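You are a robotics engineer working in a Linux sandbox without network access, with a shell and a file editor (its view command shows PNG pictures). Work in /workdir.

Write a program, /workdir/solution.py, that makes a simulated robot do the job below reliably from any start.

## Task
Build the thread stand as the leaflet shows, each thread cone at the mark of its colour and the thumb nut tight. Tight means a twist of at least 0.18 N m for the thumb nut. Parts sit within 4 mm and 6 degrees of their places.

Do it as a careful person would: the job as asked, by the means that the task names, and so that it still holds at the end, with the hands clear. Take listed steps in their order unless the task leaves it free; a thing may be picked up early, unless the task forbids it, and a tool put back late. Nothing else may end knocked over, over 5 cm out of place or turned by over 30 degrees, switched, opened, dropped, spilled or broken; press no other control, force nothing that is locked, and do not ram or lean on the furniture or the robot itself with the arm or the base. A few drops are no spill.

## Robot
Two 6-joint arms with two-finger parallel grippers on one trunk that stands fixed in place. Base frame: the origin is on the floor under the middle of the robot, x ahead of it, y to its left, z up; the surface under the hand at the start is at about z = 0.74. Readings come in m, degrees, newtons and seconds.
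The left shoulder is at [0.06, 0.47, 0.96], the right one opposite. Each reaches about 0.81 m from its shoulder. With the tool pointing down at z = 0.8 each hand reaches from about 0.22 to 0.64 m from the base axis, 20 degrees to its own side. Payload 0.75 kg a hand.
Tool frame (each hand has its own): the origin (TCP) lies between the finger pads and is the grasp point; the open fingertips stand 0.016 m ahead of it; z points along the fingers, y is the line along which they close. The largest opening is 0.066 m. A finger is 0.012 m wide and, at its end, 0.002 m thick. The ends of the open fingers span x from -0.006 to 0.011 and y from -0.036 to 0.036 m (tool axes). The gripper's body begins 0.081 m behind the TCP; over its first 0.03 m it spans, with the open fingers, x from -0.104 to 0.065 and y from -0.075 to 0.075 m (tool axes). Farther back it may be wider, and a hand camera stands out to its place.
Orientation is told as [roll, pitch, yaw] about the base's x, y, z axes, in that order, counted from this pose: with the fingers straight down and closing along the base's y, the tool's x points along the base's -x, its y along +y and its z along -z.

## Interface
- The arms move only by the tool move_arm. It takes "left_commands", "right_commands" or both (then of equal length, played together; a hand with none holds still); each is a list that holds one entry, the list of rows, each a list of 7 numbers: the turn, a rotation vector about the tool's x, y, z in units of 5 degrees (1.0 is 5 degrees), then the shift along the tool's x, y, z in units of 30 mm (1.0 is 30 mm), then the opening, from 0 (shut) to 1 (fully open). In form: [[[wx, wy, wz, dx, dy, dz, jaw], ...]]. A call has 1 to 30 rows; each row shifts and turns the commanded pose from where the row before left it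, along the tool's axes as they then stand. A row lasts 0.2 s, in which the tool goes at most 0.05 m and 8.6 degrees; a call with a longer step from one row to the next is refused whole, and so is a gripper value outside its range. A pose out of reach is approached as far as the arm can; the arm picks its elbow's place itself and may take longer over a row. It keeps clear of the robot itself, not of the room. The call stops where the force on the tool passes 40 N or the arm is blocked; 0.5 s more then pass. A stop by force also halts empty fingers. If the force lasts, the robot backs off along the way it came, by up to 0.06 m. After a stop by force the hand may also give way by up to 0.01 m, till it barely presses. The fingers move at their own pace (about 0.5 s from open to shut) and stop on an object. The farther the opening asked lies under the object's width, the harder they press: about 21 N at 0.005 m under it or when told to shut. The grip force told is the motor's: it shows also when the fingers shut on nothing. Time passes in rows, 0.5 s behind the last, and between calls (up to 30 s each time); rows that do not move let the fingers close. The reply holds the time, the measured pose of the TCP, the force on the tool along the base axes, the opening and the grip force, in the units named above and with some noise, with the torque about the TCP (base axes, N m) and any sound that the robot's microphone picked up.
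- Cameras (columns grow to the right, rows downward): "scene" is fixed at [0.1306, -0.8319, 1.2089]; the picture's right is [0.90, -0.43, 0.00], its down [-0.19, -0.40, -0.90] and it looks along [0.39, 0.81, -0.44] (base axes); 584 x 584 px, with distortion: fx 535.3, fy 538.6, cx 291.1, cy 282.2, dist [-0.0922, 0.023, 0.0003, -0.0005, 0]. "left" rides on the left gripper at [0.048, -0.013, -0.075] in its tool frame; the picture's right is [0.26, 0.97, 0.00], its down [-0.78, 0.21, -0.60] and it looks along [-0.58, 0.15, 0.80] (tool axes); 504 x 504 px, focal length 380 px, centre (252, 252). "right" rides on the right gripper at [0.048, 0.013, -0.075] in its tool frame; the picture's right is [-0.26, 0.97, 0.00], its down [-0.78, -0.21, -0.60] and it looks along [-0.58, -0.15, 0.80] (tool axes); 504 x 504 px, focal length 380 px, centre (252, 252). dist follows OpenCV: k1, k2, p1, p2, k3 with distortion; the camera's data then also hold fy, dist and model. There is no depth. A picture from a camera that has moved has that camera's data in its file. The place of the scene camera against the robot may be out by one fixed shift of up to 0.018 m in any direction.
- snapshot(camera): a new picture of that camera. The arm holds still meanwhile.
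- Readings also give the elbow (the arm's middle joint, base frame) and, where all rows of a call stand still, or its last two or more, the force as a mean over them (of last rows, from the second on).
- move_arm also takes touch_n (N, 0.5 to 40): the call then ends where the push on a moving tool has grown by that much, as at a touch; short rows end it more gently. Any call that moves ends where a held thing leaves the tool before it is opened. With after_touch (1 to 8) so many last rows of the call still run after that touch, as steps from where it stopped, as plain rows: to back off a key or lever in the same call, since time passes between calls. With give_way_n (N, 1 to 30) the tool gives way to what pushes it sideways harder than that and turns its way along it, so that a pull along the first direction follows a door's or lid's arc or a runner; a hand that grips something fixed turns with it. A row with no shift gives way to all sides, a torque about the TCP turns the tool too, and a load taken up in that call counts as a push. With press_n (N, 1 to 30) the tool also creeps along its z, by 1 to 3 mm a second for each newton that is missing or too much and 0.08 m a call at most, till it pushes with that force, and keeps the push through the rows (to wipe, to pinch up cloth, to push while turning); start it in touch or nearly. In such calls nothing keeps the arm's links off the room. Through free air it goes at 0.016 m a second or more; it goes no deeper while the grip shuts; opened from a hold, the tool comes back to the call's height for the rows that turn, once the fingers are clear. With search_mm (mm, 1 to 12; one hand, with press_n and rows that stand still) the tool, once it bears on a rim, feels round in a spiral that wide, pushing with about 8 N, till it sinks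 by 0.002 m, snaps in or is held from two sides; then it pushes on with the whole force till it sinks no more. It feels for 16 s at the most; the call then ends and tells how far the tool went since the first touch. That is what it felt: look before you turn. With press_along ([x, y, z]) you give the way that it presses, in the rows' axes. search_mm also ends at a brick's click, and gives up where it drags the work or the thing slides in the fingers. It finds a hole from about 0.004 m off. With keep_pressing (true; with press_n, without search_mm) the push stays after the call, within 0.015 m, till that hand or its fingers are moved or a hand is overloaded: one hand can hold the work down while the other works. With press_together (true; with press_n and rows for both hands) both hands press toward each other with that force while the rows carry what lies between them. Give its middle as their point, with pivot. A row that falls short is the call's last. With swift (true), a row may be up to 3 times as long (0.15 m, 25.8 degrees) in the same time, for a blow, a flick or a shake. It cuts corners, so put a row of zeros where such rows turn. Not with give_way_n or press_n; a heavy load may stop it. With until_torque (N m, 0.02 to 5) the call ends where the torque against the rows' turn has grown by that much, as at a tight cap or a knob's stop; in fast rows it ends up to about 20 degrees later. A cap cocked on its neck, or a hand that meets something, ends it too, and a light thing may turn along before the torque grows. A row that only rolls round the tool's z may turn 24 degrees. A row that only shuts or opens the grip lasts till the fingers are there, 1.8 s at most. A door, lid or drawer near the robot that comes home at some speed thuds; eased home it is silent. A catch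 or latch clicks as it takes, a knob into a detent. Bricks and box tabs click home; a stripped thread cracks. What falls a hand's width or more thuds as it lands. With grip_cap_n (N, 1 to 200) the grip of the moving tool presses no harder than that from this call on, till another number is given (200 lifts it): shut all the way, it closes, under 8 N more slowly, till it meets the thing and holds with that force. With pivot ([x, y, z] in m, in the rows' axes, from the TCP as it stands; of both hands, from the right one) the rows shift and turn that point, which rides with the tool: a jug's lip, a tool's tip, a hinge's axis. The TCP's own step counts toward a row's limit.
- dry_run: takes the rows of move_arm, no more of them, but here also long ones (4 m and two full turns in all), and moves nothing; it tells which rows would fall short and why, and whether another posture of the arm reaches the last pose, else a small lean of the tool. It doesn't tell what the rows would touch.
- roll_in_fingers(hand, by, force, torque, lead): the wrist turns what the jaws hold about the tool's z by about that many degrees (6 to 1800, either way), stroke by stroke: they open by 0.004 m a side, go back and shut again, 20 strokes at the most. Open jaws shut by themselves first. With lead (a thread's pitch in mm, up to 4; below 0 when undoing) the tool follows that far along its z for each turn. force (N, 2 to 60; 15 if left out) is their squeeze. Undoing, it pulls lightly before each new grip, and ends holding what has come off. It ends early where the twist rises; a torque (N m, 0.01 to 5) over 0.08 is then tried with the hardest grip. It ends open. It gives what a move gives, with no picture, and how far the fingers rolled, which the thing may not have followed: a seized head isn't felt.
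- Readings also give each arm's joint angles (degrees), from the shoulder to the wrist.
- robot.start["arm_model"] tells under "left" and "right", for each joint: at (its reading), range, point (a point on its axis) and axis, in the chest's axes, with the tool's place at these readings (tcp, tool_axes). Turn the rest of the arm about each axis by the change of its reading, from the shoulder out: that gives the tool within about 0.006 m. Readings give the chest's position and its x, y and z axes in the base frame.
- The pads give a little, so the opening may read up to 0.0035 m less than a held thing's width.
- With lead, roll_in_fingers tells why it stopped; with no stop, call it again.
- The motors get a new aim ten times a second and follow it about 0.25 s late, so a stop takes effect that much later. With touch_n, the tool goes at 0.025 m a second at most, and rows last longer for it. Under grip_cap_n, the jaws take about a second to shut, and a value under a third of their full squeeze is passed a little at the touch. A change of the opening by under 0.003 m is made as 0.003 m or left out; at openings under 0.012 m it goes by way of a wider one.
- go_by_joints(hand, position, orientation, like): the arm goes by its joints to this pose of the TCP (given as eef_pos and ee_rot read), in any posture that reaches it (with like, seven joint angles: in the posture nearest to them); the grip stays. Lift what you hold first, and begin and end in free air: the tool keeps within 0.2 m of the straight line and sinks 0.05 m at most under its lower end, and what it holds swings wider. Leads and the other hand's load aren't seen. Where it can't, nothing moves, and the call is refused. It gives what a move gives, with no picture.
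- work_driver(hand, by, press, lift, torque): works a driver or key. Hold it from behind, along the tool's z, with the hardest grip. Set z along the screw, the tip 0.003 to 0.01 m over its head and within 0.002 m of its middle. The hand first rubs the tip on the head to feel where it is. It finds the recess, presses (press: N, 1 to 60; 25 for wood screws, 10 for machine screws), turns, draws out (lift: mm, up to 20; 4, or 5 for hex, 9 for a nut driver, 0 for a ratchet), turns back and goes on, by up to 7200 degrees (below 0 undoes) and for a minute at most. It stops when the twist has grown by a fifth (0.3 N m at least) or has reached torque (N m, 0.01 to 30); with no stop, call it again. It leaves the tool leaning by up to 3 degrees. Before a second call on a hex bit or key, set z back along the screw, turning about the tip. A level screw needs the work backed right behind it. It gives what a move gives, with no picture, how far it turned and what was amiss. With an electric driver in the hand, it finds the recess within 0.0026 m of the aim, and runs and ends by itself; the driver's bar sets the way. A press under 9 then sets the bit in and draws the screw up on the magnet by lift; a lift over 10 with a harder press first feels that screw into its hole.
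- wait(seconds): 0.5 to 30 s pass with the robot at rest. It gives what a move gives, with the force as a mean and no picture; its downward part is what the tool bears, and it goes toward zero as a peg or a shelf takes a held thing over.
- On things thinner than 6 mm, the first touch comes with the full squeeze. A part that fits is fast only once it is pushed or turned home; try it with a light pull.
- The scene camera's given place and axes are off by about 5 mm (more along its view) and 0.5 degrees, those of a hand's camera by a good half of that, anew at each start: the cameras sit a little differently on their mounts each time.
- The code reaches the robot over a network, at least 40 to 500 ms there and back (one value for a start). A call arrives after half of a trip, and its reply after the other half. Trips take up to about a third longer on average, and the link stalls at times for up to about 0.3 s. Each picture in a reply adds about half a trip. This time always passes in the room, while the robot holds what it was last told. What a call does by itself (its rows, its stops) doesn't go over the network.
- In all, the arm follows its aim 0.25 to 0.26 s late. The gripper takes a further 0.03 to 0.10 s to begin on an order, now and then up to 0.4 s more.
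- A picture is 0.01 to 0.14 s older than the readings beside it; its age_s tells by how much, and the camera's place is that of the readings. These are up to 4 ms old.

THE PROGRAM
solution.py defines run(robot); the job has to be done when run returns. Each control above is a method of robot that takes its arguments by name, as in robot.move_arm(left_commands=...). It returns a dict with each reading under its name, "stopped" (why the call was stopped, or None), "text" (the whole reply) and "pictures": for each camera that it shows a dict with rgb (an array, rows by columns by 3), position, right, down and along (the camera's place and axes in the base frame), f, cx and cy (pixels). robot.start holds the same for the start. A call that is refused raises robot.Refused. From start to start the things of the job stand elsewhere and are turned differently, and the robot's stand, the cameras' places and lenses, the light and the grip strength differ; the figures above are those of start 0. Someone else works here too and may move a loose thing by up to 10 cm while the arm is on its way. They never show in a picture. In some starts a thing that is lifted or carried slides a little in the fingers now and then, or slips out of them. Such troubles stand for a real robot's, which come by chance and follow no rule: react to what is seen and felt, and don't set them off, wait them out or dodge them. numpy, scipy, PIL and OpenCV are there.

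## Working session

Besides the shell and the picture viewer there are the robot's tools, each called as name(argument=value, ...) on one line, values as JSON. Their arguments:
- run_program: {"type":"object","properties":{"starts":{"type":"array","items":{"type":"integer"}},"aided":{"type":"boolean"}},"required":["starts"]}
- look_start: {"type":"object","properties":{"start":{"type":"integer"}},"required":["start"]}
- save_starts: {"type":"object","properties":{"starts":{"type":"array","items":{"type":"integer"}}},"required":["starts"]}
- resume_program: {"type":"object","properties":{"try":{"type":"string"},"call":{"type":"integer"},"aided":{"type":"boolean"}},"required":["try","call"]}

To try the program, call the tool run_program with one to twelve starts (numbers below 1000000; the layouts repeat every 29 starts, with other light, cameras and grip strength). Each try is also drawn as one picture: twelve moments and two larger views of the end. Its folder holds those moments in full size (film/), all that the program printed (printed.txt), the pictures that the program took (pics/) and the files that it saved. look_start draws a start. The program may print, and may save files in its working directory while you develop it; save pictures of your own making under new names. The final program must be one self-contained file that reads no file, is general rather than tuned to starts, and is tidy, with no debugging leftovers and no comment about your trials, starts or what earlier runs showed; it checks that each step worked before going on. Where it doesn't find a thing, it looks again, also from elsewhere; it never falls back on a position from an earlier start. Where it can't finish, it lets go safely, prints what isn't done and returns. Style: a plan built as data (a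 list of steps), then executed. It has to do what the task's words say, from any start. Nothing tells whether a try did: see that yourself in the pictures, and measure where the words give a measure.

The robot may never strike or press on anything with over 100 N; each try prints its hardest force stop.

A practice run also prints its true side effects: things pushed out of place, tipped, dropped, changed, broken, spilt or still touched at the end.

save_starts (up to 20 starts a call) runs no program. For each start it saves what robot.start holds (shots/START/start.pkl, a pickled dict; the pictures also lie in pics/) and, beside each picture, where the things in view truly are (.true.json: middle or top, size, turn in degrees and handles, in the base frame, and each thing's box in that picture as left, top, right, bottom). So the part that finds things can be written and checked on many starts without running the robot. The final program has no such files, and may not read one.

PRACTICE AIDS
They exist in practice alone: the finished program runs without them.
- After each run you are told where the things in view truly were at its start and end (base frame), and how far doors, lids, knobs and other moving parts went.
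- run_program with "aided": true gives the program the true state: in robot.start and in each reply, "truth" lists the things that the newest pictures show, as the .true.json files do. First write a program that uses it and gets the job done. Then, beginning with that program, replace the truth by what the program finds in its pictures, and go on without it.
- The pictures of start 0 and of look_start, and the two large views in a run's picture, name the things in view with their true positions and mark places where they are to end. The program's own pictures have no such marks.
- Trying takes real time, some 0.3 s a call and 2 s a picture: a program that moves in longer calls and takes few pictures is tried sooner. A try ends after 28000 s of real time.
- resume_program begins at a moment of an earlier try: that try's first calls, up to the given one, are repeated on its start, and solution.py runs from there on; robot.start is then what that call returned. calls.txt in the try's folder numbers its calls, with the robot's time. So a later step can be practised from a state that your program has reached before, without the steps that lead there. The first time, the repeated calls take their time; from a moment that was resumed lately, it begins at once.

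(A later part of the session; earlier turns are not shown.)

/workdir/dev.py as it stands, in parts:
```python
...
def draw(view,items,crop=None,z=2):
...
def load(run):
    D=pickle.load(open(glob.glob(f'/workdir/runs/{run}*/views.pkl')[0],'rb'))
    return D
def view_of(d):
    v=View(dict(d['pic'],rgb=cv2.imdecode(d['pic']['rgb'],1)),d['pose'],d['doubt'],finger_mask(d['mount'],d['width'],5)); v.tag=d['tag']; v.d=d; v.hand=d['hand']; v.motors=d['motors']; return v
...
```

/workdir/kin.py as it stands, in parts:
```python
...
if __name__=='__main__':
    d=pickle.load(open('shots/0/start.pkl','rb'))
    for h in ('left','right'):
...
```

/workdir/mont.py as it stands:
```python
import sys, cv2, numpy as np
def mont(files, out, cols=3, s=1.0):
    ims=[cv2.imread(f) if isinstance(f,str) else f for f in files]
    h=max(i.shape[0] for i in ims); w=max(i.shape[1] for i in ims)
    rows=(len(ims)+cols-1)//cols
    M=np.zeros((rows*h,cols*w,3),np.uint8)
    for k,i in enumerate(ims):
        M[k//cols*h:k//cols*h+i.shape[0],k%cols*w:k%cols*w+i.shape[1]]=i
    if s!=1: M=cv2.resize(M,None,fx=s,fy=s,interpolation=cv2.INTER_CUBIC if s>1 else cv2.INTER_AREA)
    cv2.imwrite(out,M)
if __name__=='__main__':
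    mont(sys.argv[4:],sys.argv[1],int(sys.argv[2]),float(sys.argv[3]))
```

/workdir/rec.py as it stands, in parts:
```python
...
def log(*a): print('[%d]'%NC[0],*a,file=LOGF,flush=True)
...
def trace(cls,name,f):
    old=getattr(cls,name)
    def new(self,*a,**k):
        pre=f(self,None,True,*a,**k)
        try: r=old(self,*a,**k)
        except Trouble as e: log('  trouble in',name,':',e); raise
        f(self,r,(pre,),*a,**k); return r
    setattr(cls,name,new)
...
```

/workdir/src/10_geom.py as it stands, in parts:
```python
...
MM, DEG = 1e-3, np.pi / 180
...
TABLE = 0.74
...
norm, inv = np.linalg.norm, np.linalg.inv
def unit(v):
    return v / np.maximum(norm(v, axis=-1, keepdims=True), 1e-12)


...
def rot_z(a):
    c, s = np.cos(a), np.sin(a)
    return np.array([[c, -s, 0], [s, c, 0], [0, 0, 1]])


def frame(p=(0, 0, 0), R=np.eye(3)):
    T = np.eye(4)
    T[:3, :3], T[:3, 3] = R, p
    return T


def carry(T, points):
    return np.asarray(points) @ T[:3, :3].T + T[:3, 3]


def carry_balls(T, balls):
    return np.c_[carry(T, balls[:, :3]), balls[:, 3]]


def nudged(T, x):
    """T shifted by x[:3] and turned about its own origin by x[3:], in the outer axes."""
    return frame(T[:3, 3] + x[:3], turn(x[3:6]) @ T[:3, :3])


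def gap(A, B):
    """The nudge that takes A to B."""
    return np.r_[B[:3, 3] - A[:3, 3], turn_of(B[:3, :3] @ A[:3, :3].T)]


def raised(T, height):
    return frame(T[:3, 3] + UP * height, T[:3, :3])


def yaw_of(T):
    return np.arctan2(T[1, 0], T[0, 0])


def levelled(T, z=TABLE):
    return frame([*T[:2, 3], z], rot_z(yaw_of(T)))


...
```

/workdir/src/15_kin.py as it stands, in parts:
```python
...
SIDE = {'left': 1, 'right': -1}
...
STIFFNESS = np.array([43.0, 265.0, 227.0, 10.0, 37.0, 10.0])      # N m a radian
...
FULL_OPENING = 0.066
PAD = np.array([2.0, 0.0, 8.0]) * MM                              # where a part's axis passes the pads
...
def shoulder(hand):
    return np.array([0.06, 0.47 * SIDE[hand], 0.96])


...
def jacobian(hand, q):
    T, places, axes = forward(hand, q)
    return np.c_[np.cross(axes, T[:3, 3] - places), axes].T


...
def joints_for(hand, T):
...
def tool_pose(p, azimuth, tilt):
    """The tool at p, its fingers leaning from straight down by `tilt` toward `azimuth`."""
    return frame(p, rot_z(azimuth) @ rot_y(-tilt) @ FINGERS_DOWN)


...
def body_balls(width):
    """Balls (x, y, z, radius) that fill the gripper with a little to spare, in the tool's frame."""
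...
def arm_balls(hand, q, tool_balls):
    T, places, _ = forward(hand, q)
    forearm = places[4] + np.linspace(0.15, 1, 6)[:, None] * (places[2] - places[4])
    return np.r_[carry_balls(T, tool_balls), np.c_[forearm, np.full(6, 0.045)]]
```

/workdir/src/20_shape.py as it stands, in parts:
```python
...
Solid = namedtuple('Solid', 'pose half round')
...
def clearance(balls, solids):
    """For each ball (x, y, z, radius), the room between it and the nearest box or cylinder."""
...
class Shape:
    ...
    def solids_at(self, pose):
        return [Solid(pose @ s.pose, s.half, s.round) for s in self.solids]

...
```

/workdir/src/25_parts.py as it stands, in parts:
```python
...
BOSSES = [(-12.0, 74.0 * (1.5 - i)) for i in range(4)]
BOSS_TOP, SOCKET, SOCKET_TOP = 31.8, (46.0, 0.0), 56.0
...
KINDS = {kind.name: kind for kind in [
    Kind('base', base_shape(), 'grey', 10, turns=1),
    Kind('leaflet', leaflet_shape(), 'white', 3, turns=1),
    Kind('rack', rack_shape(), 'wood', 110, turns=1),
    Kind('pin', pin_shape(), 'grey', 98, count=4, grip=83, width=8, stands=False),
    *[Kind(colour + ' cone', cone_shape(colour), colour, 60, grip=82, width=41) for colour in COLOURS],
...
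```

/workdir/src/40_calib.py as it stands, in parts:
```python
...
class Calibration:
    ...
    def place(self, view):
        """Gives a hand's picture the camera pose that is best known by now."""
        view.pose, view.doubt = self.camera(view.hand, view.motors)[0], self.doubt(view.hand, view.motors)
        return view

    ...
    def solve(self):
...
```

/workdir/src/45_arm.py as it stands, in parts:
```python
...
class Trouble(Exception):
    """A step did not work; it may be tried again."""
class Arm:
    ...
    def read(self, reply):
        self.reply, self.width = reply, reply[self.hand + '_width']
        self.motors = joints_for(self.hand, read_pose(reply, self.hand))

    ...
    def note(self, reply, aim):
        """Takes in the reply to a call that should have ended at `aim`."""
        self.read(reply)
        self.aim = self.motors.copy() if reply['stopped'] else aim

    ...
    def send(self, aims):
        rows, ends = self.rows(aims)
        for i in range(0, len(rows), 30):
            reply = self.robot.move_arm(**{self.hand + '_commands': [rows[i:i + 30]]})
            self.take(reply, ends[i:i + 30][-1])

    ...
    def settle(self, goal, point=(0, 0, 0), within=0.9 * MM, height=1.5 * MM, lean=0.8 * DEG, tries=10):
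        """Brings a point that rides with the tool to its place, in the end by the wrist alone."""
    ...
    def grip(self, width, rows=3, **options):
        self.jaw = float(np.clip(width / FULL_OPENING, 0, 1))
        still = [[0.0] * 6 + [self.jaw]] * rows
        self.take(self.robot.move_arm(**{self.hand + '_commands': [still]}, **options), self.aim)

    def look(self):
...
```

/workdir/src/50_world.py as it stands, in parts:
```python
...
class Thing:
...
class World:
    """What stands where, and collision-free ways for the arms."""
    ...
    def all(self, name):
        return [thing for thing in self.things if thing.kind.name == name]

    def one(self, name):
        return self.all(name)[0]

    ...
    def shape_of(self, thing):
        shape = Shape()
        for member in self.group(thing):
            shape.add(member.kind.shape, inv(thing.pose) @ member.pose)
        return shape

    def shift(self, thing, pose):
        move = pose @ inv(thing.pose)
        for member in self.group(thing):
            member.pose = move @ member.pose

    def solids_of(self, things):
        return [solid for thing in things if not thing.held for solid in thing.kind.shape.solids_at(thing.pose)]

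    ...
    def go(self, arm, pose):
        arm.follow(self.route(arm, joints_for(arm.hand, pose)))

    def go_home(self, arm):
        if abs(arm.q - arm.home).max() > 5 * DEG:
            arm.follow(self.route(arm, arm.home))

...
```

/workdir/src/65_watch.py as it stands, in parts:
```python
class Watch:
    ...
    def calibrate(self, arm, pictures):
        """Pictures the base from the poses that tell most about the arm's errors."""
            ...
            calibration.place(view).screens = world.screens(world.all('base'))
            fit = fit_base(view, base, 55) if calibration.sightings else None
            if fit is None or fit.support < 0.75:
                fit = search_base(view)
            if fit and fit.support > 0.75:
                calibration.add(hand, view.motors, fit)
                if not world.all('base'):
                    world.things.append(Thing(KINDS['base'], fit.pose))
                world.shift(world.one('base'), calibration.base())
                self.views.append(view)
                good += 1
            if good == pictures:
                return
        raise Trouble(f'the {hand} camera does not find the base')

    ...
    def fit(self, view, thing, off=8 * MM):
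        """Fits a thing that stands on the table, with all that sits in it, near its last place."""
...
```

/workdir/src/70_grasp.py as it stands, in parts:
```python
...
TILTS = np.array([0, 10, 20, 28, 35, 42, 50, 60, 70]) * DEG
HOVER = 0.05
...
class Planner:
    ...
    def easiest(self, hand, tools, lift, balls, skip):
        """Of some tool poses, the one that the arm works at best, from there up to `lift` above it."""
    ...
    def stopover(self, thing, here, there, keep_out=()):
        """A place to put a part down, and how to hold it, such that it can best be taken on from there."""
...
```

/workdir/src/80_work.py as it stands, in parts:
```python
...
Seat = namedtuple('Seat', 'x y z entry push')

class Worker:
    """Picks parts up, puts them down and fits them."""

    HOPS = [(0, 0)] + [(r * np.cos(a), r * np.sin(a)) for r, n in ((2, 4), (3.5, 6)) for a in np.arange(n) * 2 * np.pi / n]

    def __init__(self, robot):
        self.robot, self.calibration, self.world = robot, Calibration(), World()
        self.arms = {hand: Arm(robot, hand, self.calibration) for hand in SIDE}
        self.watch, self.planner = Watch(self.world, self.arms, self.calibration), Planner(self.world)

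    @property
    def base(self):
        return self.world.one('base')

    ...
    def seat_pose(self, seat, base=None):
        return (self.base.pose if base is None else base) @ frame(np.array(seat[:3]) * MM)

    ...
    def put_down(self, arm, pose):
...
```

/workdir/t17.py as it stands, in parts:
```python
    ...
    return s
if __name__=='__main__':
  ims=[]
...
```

```bash
cd /workdir; cat runs/015_start0/dev.txt; cat >> dev.py <<'E'
def world_of(d):
    w=World(); w.things=[Thing(KINDS[n],p,None,h) for n,p,_,h in d['things']]
    for t,(_,_,i,_) in zip(w.things,d['things']): t.host=w.things[i] if i>=0 else None
    for t in w.things:
        if t.held: t.pose=d['tool']@d['in_hand']
    return w
def show(run,idx=None,z=1,cols=4,s=1,over=True,out='v/a.png'):
    D=load(run); ims=[]
    for i in (range(len(D['views'])) if idx is None else idx):
        d=D['views'][i]; v=view_of(d); w=world_of(d); items=[]
        if over:
            items=[(w.shape_of(t),t.pose) for t in w.things if t.host is None and t.kind.name!='leaflet']
        im=draw(v,items,z=z); cv2.putText(im,'%d %s'%(i,d['tag']),(5,15),0,.5,(255,255,255)); ims.append(im)
    mont(ims,out,cols,s)
E
python -c "
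from dev import *
show('015',z=1,cols=3,over=False,s=1.2)"
```

```text
[61] pick pin right tilt 0 side 0 [ 499.3 -169.9  745.1] q [ 34.4  44.3  64.6  -0.   71.5 -24.8]
[63]   fit rack v0 True sup 0.87 n 129 [ 0.2  0.3  0.1  0.1 -0.1 -0.1]
[64]   settle 1 calls miss 1.1 [-1.2 -0.2 -0.9  0.4 -0.2  0.1]
[65]   line short [ 0.5 -0.5  1.2  0.  -0.2 -0.2] F [2.  2.1 3.3]
[67]   settle 2 calls miss 0.4 [ 0.1  0.4 -0.6  0.3 -0.   0.1]
[69]   line short [ 1.8  1.   4.6  0.3 -0.4  0.1] F [-0.1  0.5 -4.9]
[69]   width 6.7 in hand [ 1.3  0.2 91.6]
[71]   held v1 True sup 0.91 n 33 [-1.3 -0.3  0.6  0.1 -1.3 -0. ] sd [0.4 0.3 1.2 0.3 0.4 1. ]
[71]   fit base v1 True sup 0.91 n 416 [ 0.  -0.4  0.1 -0.  -0.1  0. ]
[81]   settle 10 calls miss 1.4 [-0.4 -1.1 -0.2 -0.2  0.   0. ]
[82]   line short [ 0.9  0.5  0.1 -0.1 -0.1  0.1] F [1.1 0.4 2.3]
[83]   line short [ 1.1  0.7 -0.2 -0.1  0.1 -0. ] F [0.5 0.2 2.8]
[85]   press 12 short [ 0.5  0.4  1.7  0.1 -0.   0.1] after [ 0.6  0.5  1.6  0.1 -0.   0.1]
[87]   line short [ 0.5  0.9  5.8  0.7 -0.6 -0. ] F [-0.2  1.  -4.1]
[89] state pin t=194 real=84
```

View /workdir/v/a.png

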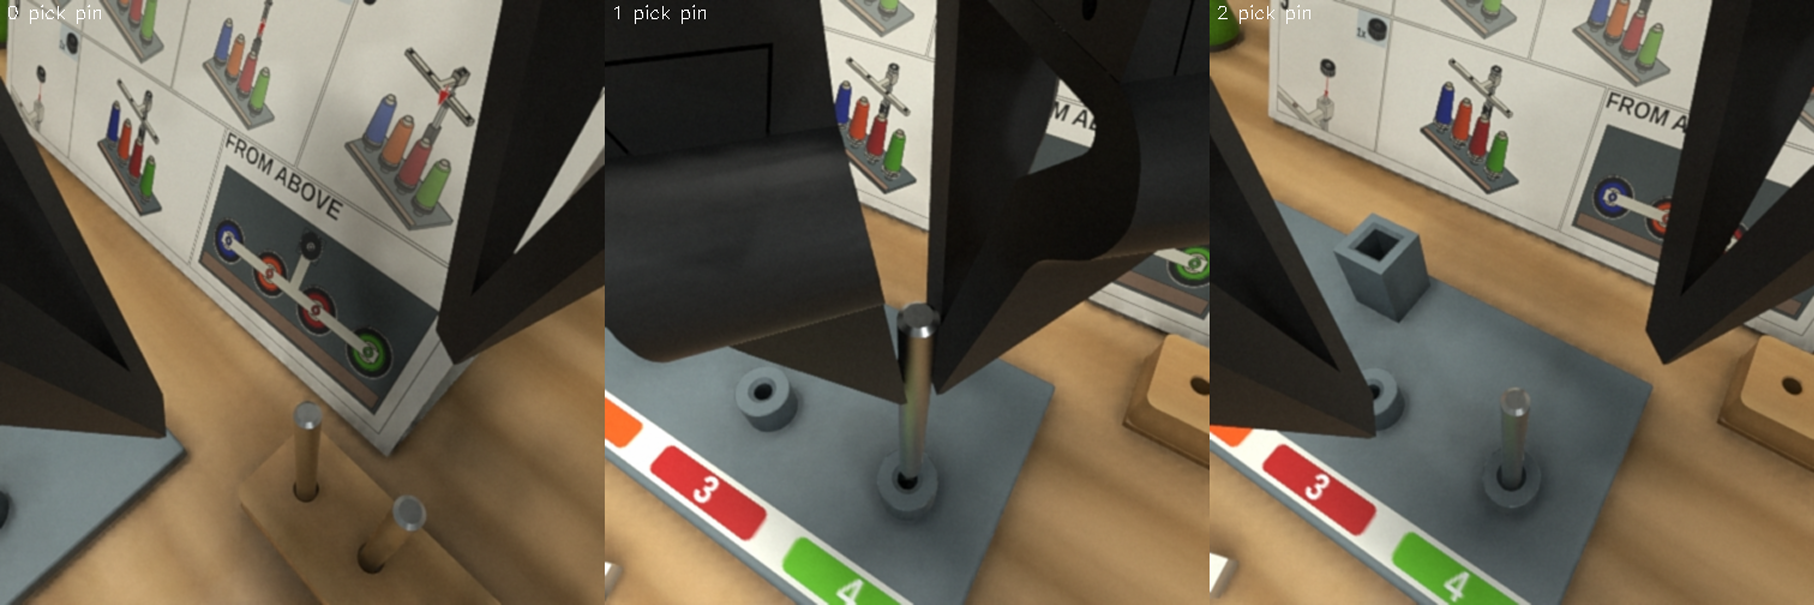

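```bash
cd /workdir; cat > src/85_drag.py <<'E'

    def way_for_base(self):
        """Poses along which the base slides to where the right hand stands upright over its socket."""
        world, start = self.world, levelled(self.base.pose)
        x = max(world.table[0][0] + 0.076, 0.29)
        ahead = x + SOCKET[0] * MM - shoulder('right')[0]
        goal = frame([x, min(shoulder('right')[1] + np.sqrt(NUT_REACH ** 2 - ahead ** 2), 0.0), TABLE])
        fixed, balls, ways = world.solids_of(world.all('rack')), self.base.kind.shape.balls(0), []
        for first in (0, 0.5, 1):
            corners = [start, nudged(start, gap(start, goal) * [first, 0, 0, 0, 0, first]), goal]
            way = [start] + [nudged(a, gap(a, b) * t) for a, b in zip(corners, corners[1:])
                             for t in np.linspace(0, 1, int(norm(gap(a, b)[:3]) / 0.008) + 1)[1:]]
            room = min(clearance(carry_balls(pose, balls), fixed).min() for pose in way[3:] + [goal])
            ways.append((min(room, 0.03), -first, way))
        return max(ways)[2]

    def grips_on_base(self, way):
        """For each hand, the tool's pose on an outer boss, in the base's frame."""
        world, grips = self.world, {}
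        loose = [thing for thing in world.things if thing.kind.width and not thing.host]
        for hand, boss in zip(SIDE, BOSSES[::3]):
            options = []
            for tilt, side in product(TILTS, np.arange(-90, 91, 15) * DEG):
                tool = tool_pose(np.array([*boss, 24]) * MM, side, tilt) @ frame(-PAD)
                costs = [self.planner.easiest(hand, [pose @ tool], HOVER, body_balls(0.04), loose + [self.base]).cost
                         for pose in way[::8] + way[-1:]]
                if clearance(carry_balls(tool, body_balls(0.04)), self.base.kind.shape.solids).min() > -1.5 * MM:
                    options.append((max(costs), tilt, side, tool))
            cost, _, _, grips[hand] = min(options)
            if cost == np.inf:
                raise Trouble(f'the {hand} hand cannot reach the base')
        return grips

    def in_the_way(self, way, grips):
        """The loose parts that the base or the hands would meet."""
        swept = [solid for pose in way for solid in self.base.kind.shape.solids_at(pose)[:1]]
        hands = np.concatenate([arm_balls(hand, joints_for(hand, pose @ tool), body_balls(0.045))
                                for hand, tool in grips.items() for pose in way[::2] + way[-1:]])
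        return [thing for thing in self.world.things if thing.kind.width and not thing.host and (
            clearance(carry_balls(thing.pose, thing.kind.shape.balls(0)), swept).min() < 0.015
            and clearance(carry_balls(thing.pose, thing.kind.shape.balls(0)), swept[4:]).min() < 0.015
            or clearance(hands, self.world.solids_of([thing])).min() < 0.012)]

    def clear_way(self, way, grips):
        """Sets aside what is in the base's way, where it will be easy to take later."""
        planner = self.planner
        keep_out = [Solid(pose, np.array([0.075, 0.175, 0.1]), False) for pose in way[::2] + way[-1:]]
        for _ in range(12):
            things = self.in_the_way(way, grips)
            if not things:
                return
            options = [(thing, planner.grips(thing, thing.pose)) for thing in things]
            thing, here = min(options, key=lambda item: min((grip.cost for grip in item[1].values()), default=np.inf))
            seat = seat_for(thing.kind.name, 1 if thing.place[1] > 0 else 2)
            there = planner.grips(thing, self.seat_pose(seat, way[-1]), (seat.entry - seat.z + 25) * MM)
            spot, how = planner.stopover(thing, here, there, keep_out)
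            self.put_down(self.pick(thing, how, here[how].tool), spot)
        raise Trouble('the way of the base is not clear')

    def take_boss(self, arm, grip):
        arm.jaw = 1.0
        self.world.go(arm, raised(self.base.pose @ grip, HOVER))
        if not self.watch.fit(arm.look(), self.base):
            raise Trouble('the base was not at its place')
        tool = self.base.pose @ grip
        arm.jaw = 0.04 / FULL_OPENING
        arm.settle(raised(tool, 0.6 * HOVER), PAD, 2 * MM, 5 * MM, 2 * DEG)
        arm.line(raised(tool, 3 * MM))
        arm.settle(tool, PAD, 1.5 * MM, 1.5 * MM, 1.5 * DEG, 4)
        arm.grip(0, 5)
        if abs(arm.width - 0.0225) > 4 * MM:
            raise Trouble('the fingers missed the base')

    def move_both(self, aims):
        rows = {hand + '_commands': [arm.rows(aims[hand], 2)[0]] for hand, arm in self.arms.items()}
        reply = self.robot.move_arm(**rows)
        for hand, arm in self.arms.items():
            arm.note(reply, aims[hand][-1])
        if reply['stopped']:
            raise Trouble(f"the arms were stopped: {reply['stopped']}")

    def drag(self, way):
        """Slides the base with both hands. The soft arms pull ahead by what friction holds back."""
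        holds = {hand: inv(way[0]) @ arm.pose for hand, arm in self.arms.items()}
        pulls, extras = ({hand: np.zeros(6) for hand in SIDE} for _ in range(2))
        for k in list(range(1, len(way), 3)) + [len(way) - 1] * 2:
            poses, aims = (way[k:k + 3] + way[-1:] * 3)[:3], {}
            for hand, arm in self.arms.items():
                heading = unit((poses[-1] @ holds[hand] - way[k - 1] @ holds[hand])[:3, 3])
                pull = np.r_[DRAG_FORCE / 2 * heading, 0, 0, 0] + extras[hand]
                aims[hand] = arm.aims([joints_for(hand, pose @ holds[hand]) for pose in poses],
                                      np.linspace(pulls[hand], pull, 4)[1:])
                pulls[hand] = pull
            self.move_both(aims)
            for hand, arm in self.arms.items():
                J = jacobian(hand, arm.q)[:2]
                lag = (poses[-1] @ holds[hand] - arm.pose)[:2, 3]
                extras[hand][:2] = np.clip(extras[hand][:2] + 0.4 * np.linalg.solve(J / STIFFNESS @ J.T, lag), -10, 10)
        self.move_both({hand: arm.aims([arm.q] * 4, np.linspace(pulls[hand], 0, 5)[1:])
                        for hand, arm in self.arms.items()})
        left, right = (carry(arm.pose, PAD) for arm in self.arms.values())
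        line = left - right
        self.world.shift(self.base, frame([*(left + right)[:2] / 2, TABLE], rot_z(np.arctan2(-line[0], line[1])))
                         @ frame([-BOSSES[0][0] * MM, 0, 0]))

    def bring_base(self):
        """Slides the base to within the reach of both arms."""
        way = self.way_for_base()
        grips = self.grips_on_base(way)
        self.clear_way(way, grips)
        for hand, arm in self.arms.items():
            self.world.go_home(arm)
        for hand, arm in self.arms.items():
            self.take_boss(arm, grips[hand])
        self.drag(self.way_for_base())
        for arm in self.arms.values():
            arm.grip(0.04, 4)
        for arm in self.arms.values():
            arm.line(raised(arm.pose, HOVER))
            arm.grip(FULL_OPENING)
        for arm in self.arms.values():
            self.watch.calibrate(arm, 3)
E
python - <<'E'
s=open('src/80_work.py').read()
s=s.replace('''

class Worker:''','''NUT_REACH, DRAG_FORCE = 0.53, 16.0


def seat_for(name, boss=0):
    if name in ('lower mast', 'upper mast', 'guide arm', 'thumb nut'):
        return Seat(*SOCKET, *{'lower mast': (12, SOCKET_TOP, 8), 'upper mast': (107, 147, 8),
                               'guide arm': (204, 239, 6), 'thumb nut': (226, 239, 3)}[name])
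    return Seat(*BOSSES[boss], *{'pin': (12, BOSS_TOP, 8), 'plate': (BOSS_TOP, 112, 4)}.get(name, (40.8, 112, 5)))


class Worker:''')
open('src/80_work.py','w').write(s)
s=open('src/65_watch.py').read()
s=s.replace("world.shift(world.one('base'), calibration.base())","world.shift(world.one('base'), calibration.base())")
open('src/65_watch.py','w').write(s)
E
cat >> rec.py <<'E'
def t_both(s,r,p,aims):
    if p is not True: log('  both',*[np.r_[a.pose[:3,3]/MM,a.width/MM,a.reply[h+'_force']] for h,a in s.arms.items()])
trace(Worker,'move_both',t_both)
def t_follow(s,r,p,path,*a,**k):
    if p is True: return s.q
    if len(path)==1 and DEEP: log('     step asked',(path[0]-p[0])/DEG*10,'got',(s.q-p[0])/DEG*10,'bias',s.bias/DEG*10)
DEEP=False
trace(Arm,'follow',t_follow)
E
cat > t21.py <<'E'
from dev import *
class R: start=pickle.load(open('shots/0/start.pkl','rb'))
def worker(run,name):
    S=pickle.load(open(glob.glob(f'runs/{run}*/state_{name}.pkl')[0],'rb')); k=Worker(R); w=k.world
    k.calibration.__dict__.update(S['cal']); w.table,w.known=S['table'],S['known']
    w.things[:]=[Thing(KINDS[n],p,None,h) for n,p,_,h in S['things']]
    for t,(_,_,i,_) in zip(w.things,S['things']): t.host=w.things[i] if i>=0 else None
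    return k
if __name__=='__main__':
  for run in ('014_start0','014_start20'):
    k=worker(run,'survey'); t0=time.time(); way=k.way_for_base(); print(len(way),way[-1][:2,3],way[len(way)//2][:2,3]); g=k.grips_on_base(way); print({h:np.degrees([np.arccos(-T[2,2]),yaw_of(T)]) for h,T in g.items()},time.time()-t0)
    def pick(thing,how,tool): print(' park',thing.kind.name,thing.place,how[0],np.degrees(how[1:])); return thing
    def put(thing,spot): print('   to',spot[:2,3],yaw_of(spot)/DEG,time.time()-t0); thing.pose=spot
    k.pick,k.put_down=pick,put; k.clear_way(way,g)
E
python t21.py
```

```text
Traceback (most recent call last):
  File "/workdir/t21.py", line 1, in <module>
    from dev import *
  File "/workdir/dev.py", line 2, in <module>
    for f in sorted(glob.glob('/workdir/src/*.py')): exec(compile(open(f).read(),f,'exec'))
                                                          ~~~~~~~^^^^^^^^^^^^^^^^^^^^^^^^^
  File "/workdir/src/85_drag.py", line 2
    def way_for_base(self):
IndentationError: unexpected indent
```

```bash
cd /workdir; python - <<'E'
s=open('src/85_drag.py').read()
s='''

class Hauler:
    """Slides the base, with both hands, to within the reach of both arms."""

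    def __init__(self, worker):
        self.worker, self.robot, self.arms = worker, worker.robot, worker.arms
        self.world, self.watch, self.planner, self.base = worker.world, worker.watch, worker.planner, worker.base
'''+s
s=s.replace("self.seat_pose(","self.worker.seat_pose(").replace("self.put_down(self.pick(","self.worker.put_down(self.worker.pick(").replace('''        """Slides the base to within the reach of both arms."""\n''','')
open('src/85_drag.py','w').write(s)
E
sed -i "s/trace(Worker,'move_both'/trace(Hauler,'move_both'/" rec.py
sed -i "s/way=k.way_for_base()/H=Hauler(k); way=H.way_for_base()/; s/k.grips_on_base/H.grips_on_base/; s/k.clear_way/H.clear_way/" t21.py; python t21.py
```

```text
17 [ 0.29  -0.018] [0.349 0.009]
{'left': array([  0., 135.]), 'right': array([   0., -120.])} 1.188535451889038
 park plate [ 0.336 -0.178  0.74 ] right [0. 0.]
   to [ 0.508 -0.49 ] 0.0 5.268853664398193
 park guide arm [0.217 0.111 0.74 ] left [28.  0.]
   to [0.448 0.56 ] 135.0 11.589361190795898
34 [ 0.414 -0.122] [ 0.495 -0.021]
{'left': array([ 10., 135.]), 'right': array([  28., -120.])} 1.6445732116699219
 park plate [ 0.434 -0.245  0.74 ] right [0. 0.]
   to [ 0.588 -0.438] 0.0 4.253069877624512
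 park plate [ 0.41  -0.138  0.74 ] right [0. 0.]
   to [ 0.588 -0.318] 0.0 7.415909290313721
 park red cone [0.574 0.283 0.74 ] left [0. 0.]
   to [0.498 0.522] 0.0 10.582645654678345
 park guide arm [0.468 0.096 0.74 ] left [  0. 270.]
   to [0.378 0.522] 180.0 17.562636375427246
 park plate [ 0.53  -0.154  0.74 ] right [0. 0.]
   to [ 0.498 -0.438] 0.0 18.964515924453735
```

```bash
cd /workdir && ls && wc -l src/*.py
```

```text
an3.py
ba0.py
dev.py
e1.py
e10.py
e11.py
e12.py
e2.py
e3.py
e4.py
e5.py
e6.py
e7.py
e8.py
e9.py
fing.py
kin.py
mk.py
mont.py
pics
rec.py
runs
shots
solution.py
src
start0
stats.py
t1.py
t10.py
t11.py
t12.py
t13.py
t14.py
t15.py
t16.py
t17.py
t18.py
t19.py
t2.py
t20.py
t21.py
t3.py
t4.py
t5.py
t6.py
t7.py
t8.py
t9.py
top.py
v
w0.pkl
w13.pkl
w20.pkl
w27.pkl
xlib.py
   98 src/10_geom.py
  133 src/15_kin.py
  127 src/20_shape.py
  119 src/25_parts.py
  195 src/30_view.py
  115 src/40_calib.py
  138 src/45_arm.py
  141 src/50_world.py
  100 src/60_find.py
  178 src/65_watch.py
  115 src/70_grasp.py
  144 src/80_work.py
  129 src/85_drag.py
 1732 total
```

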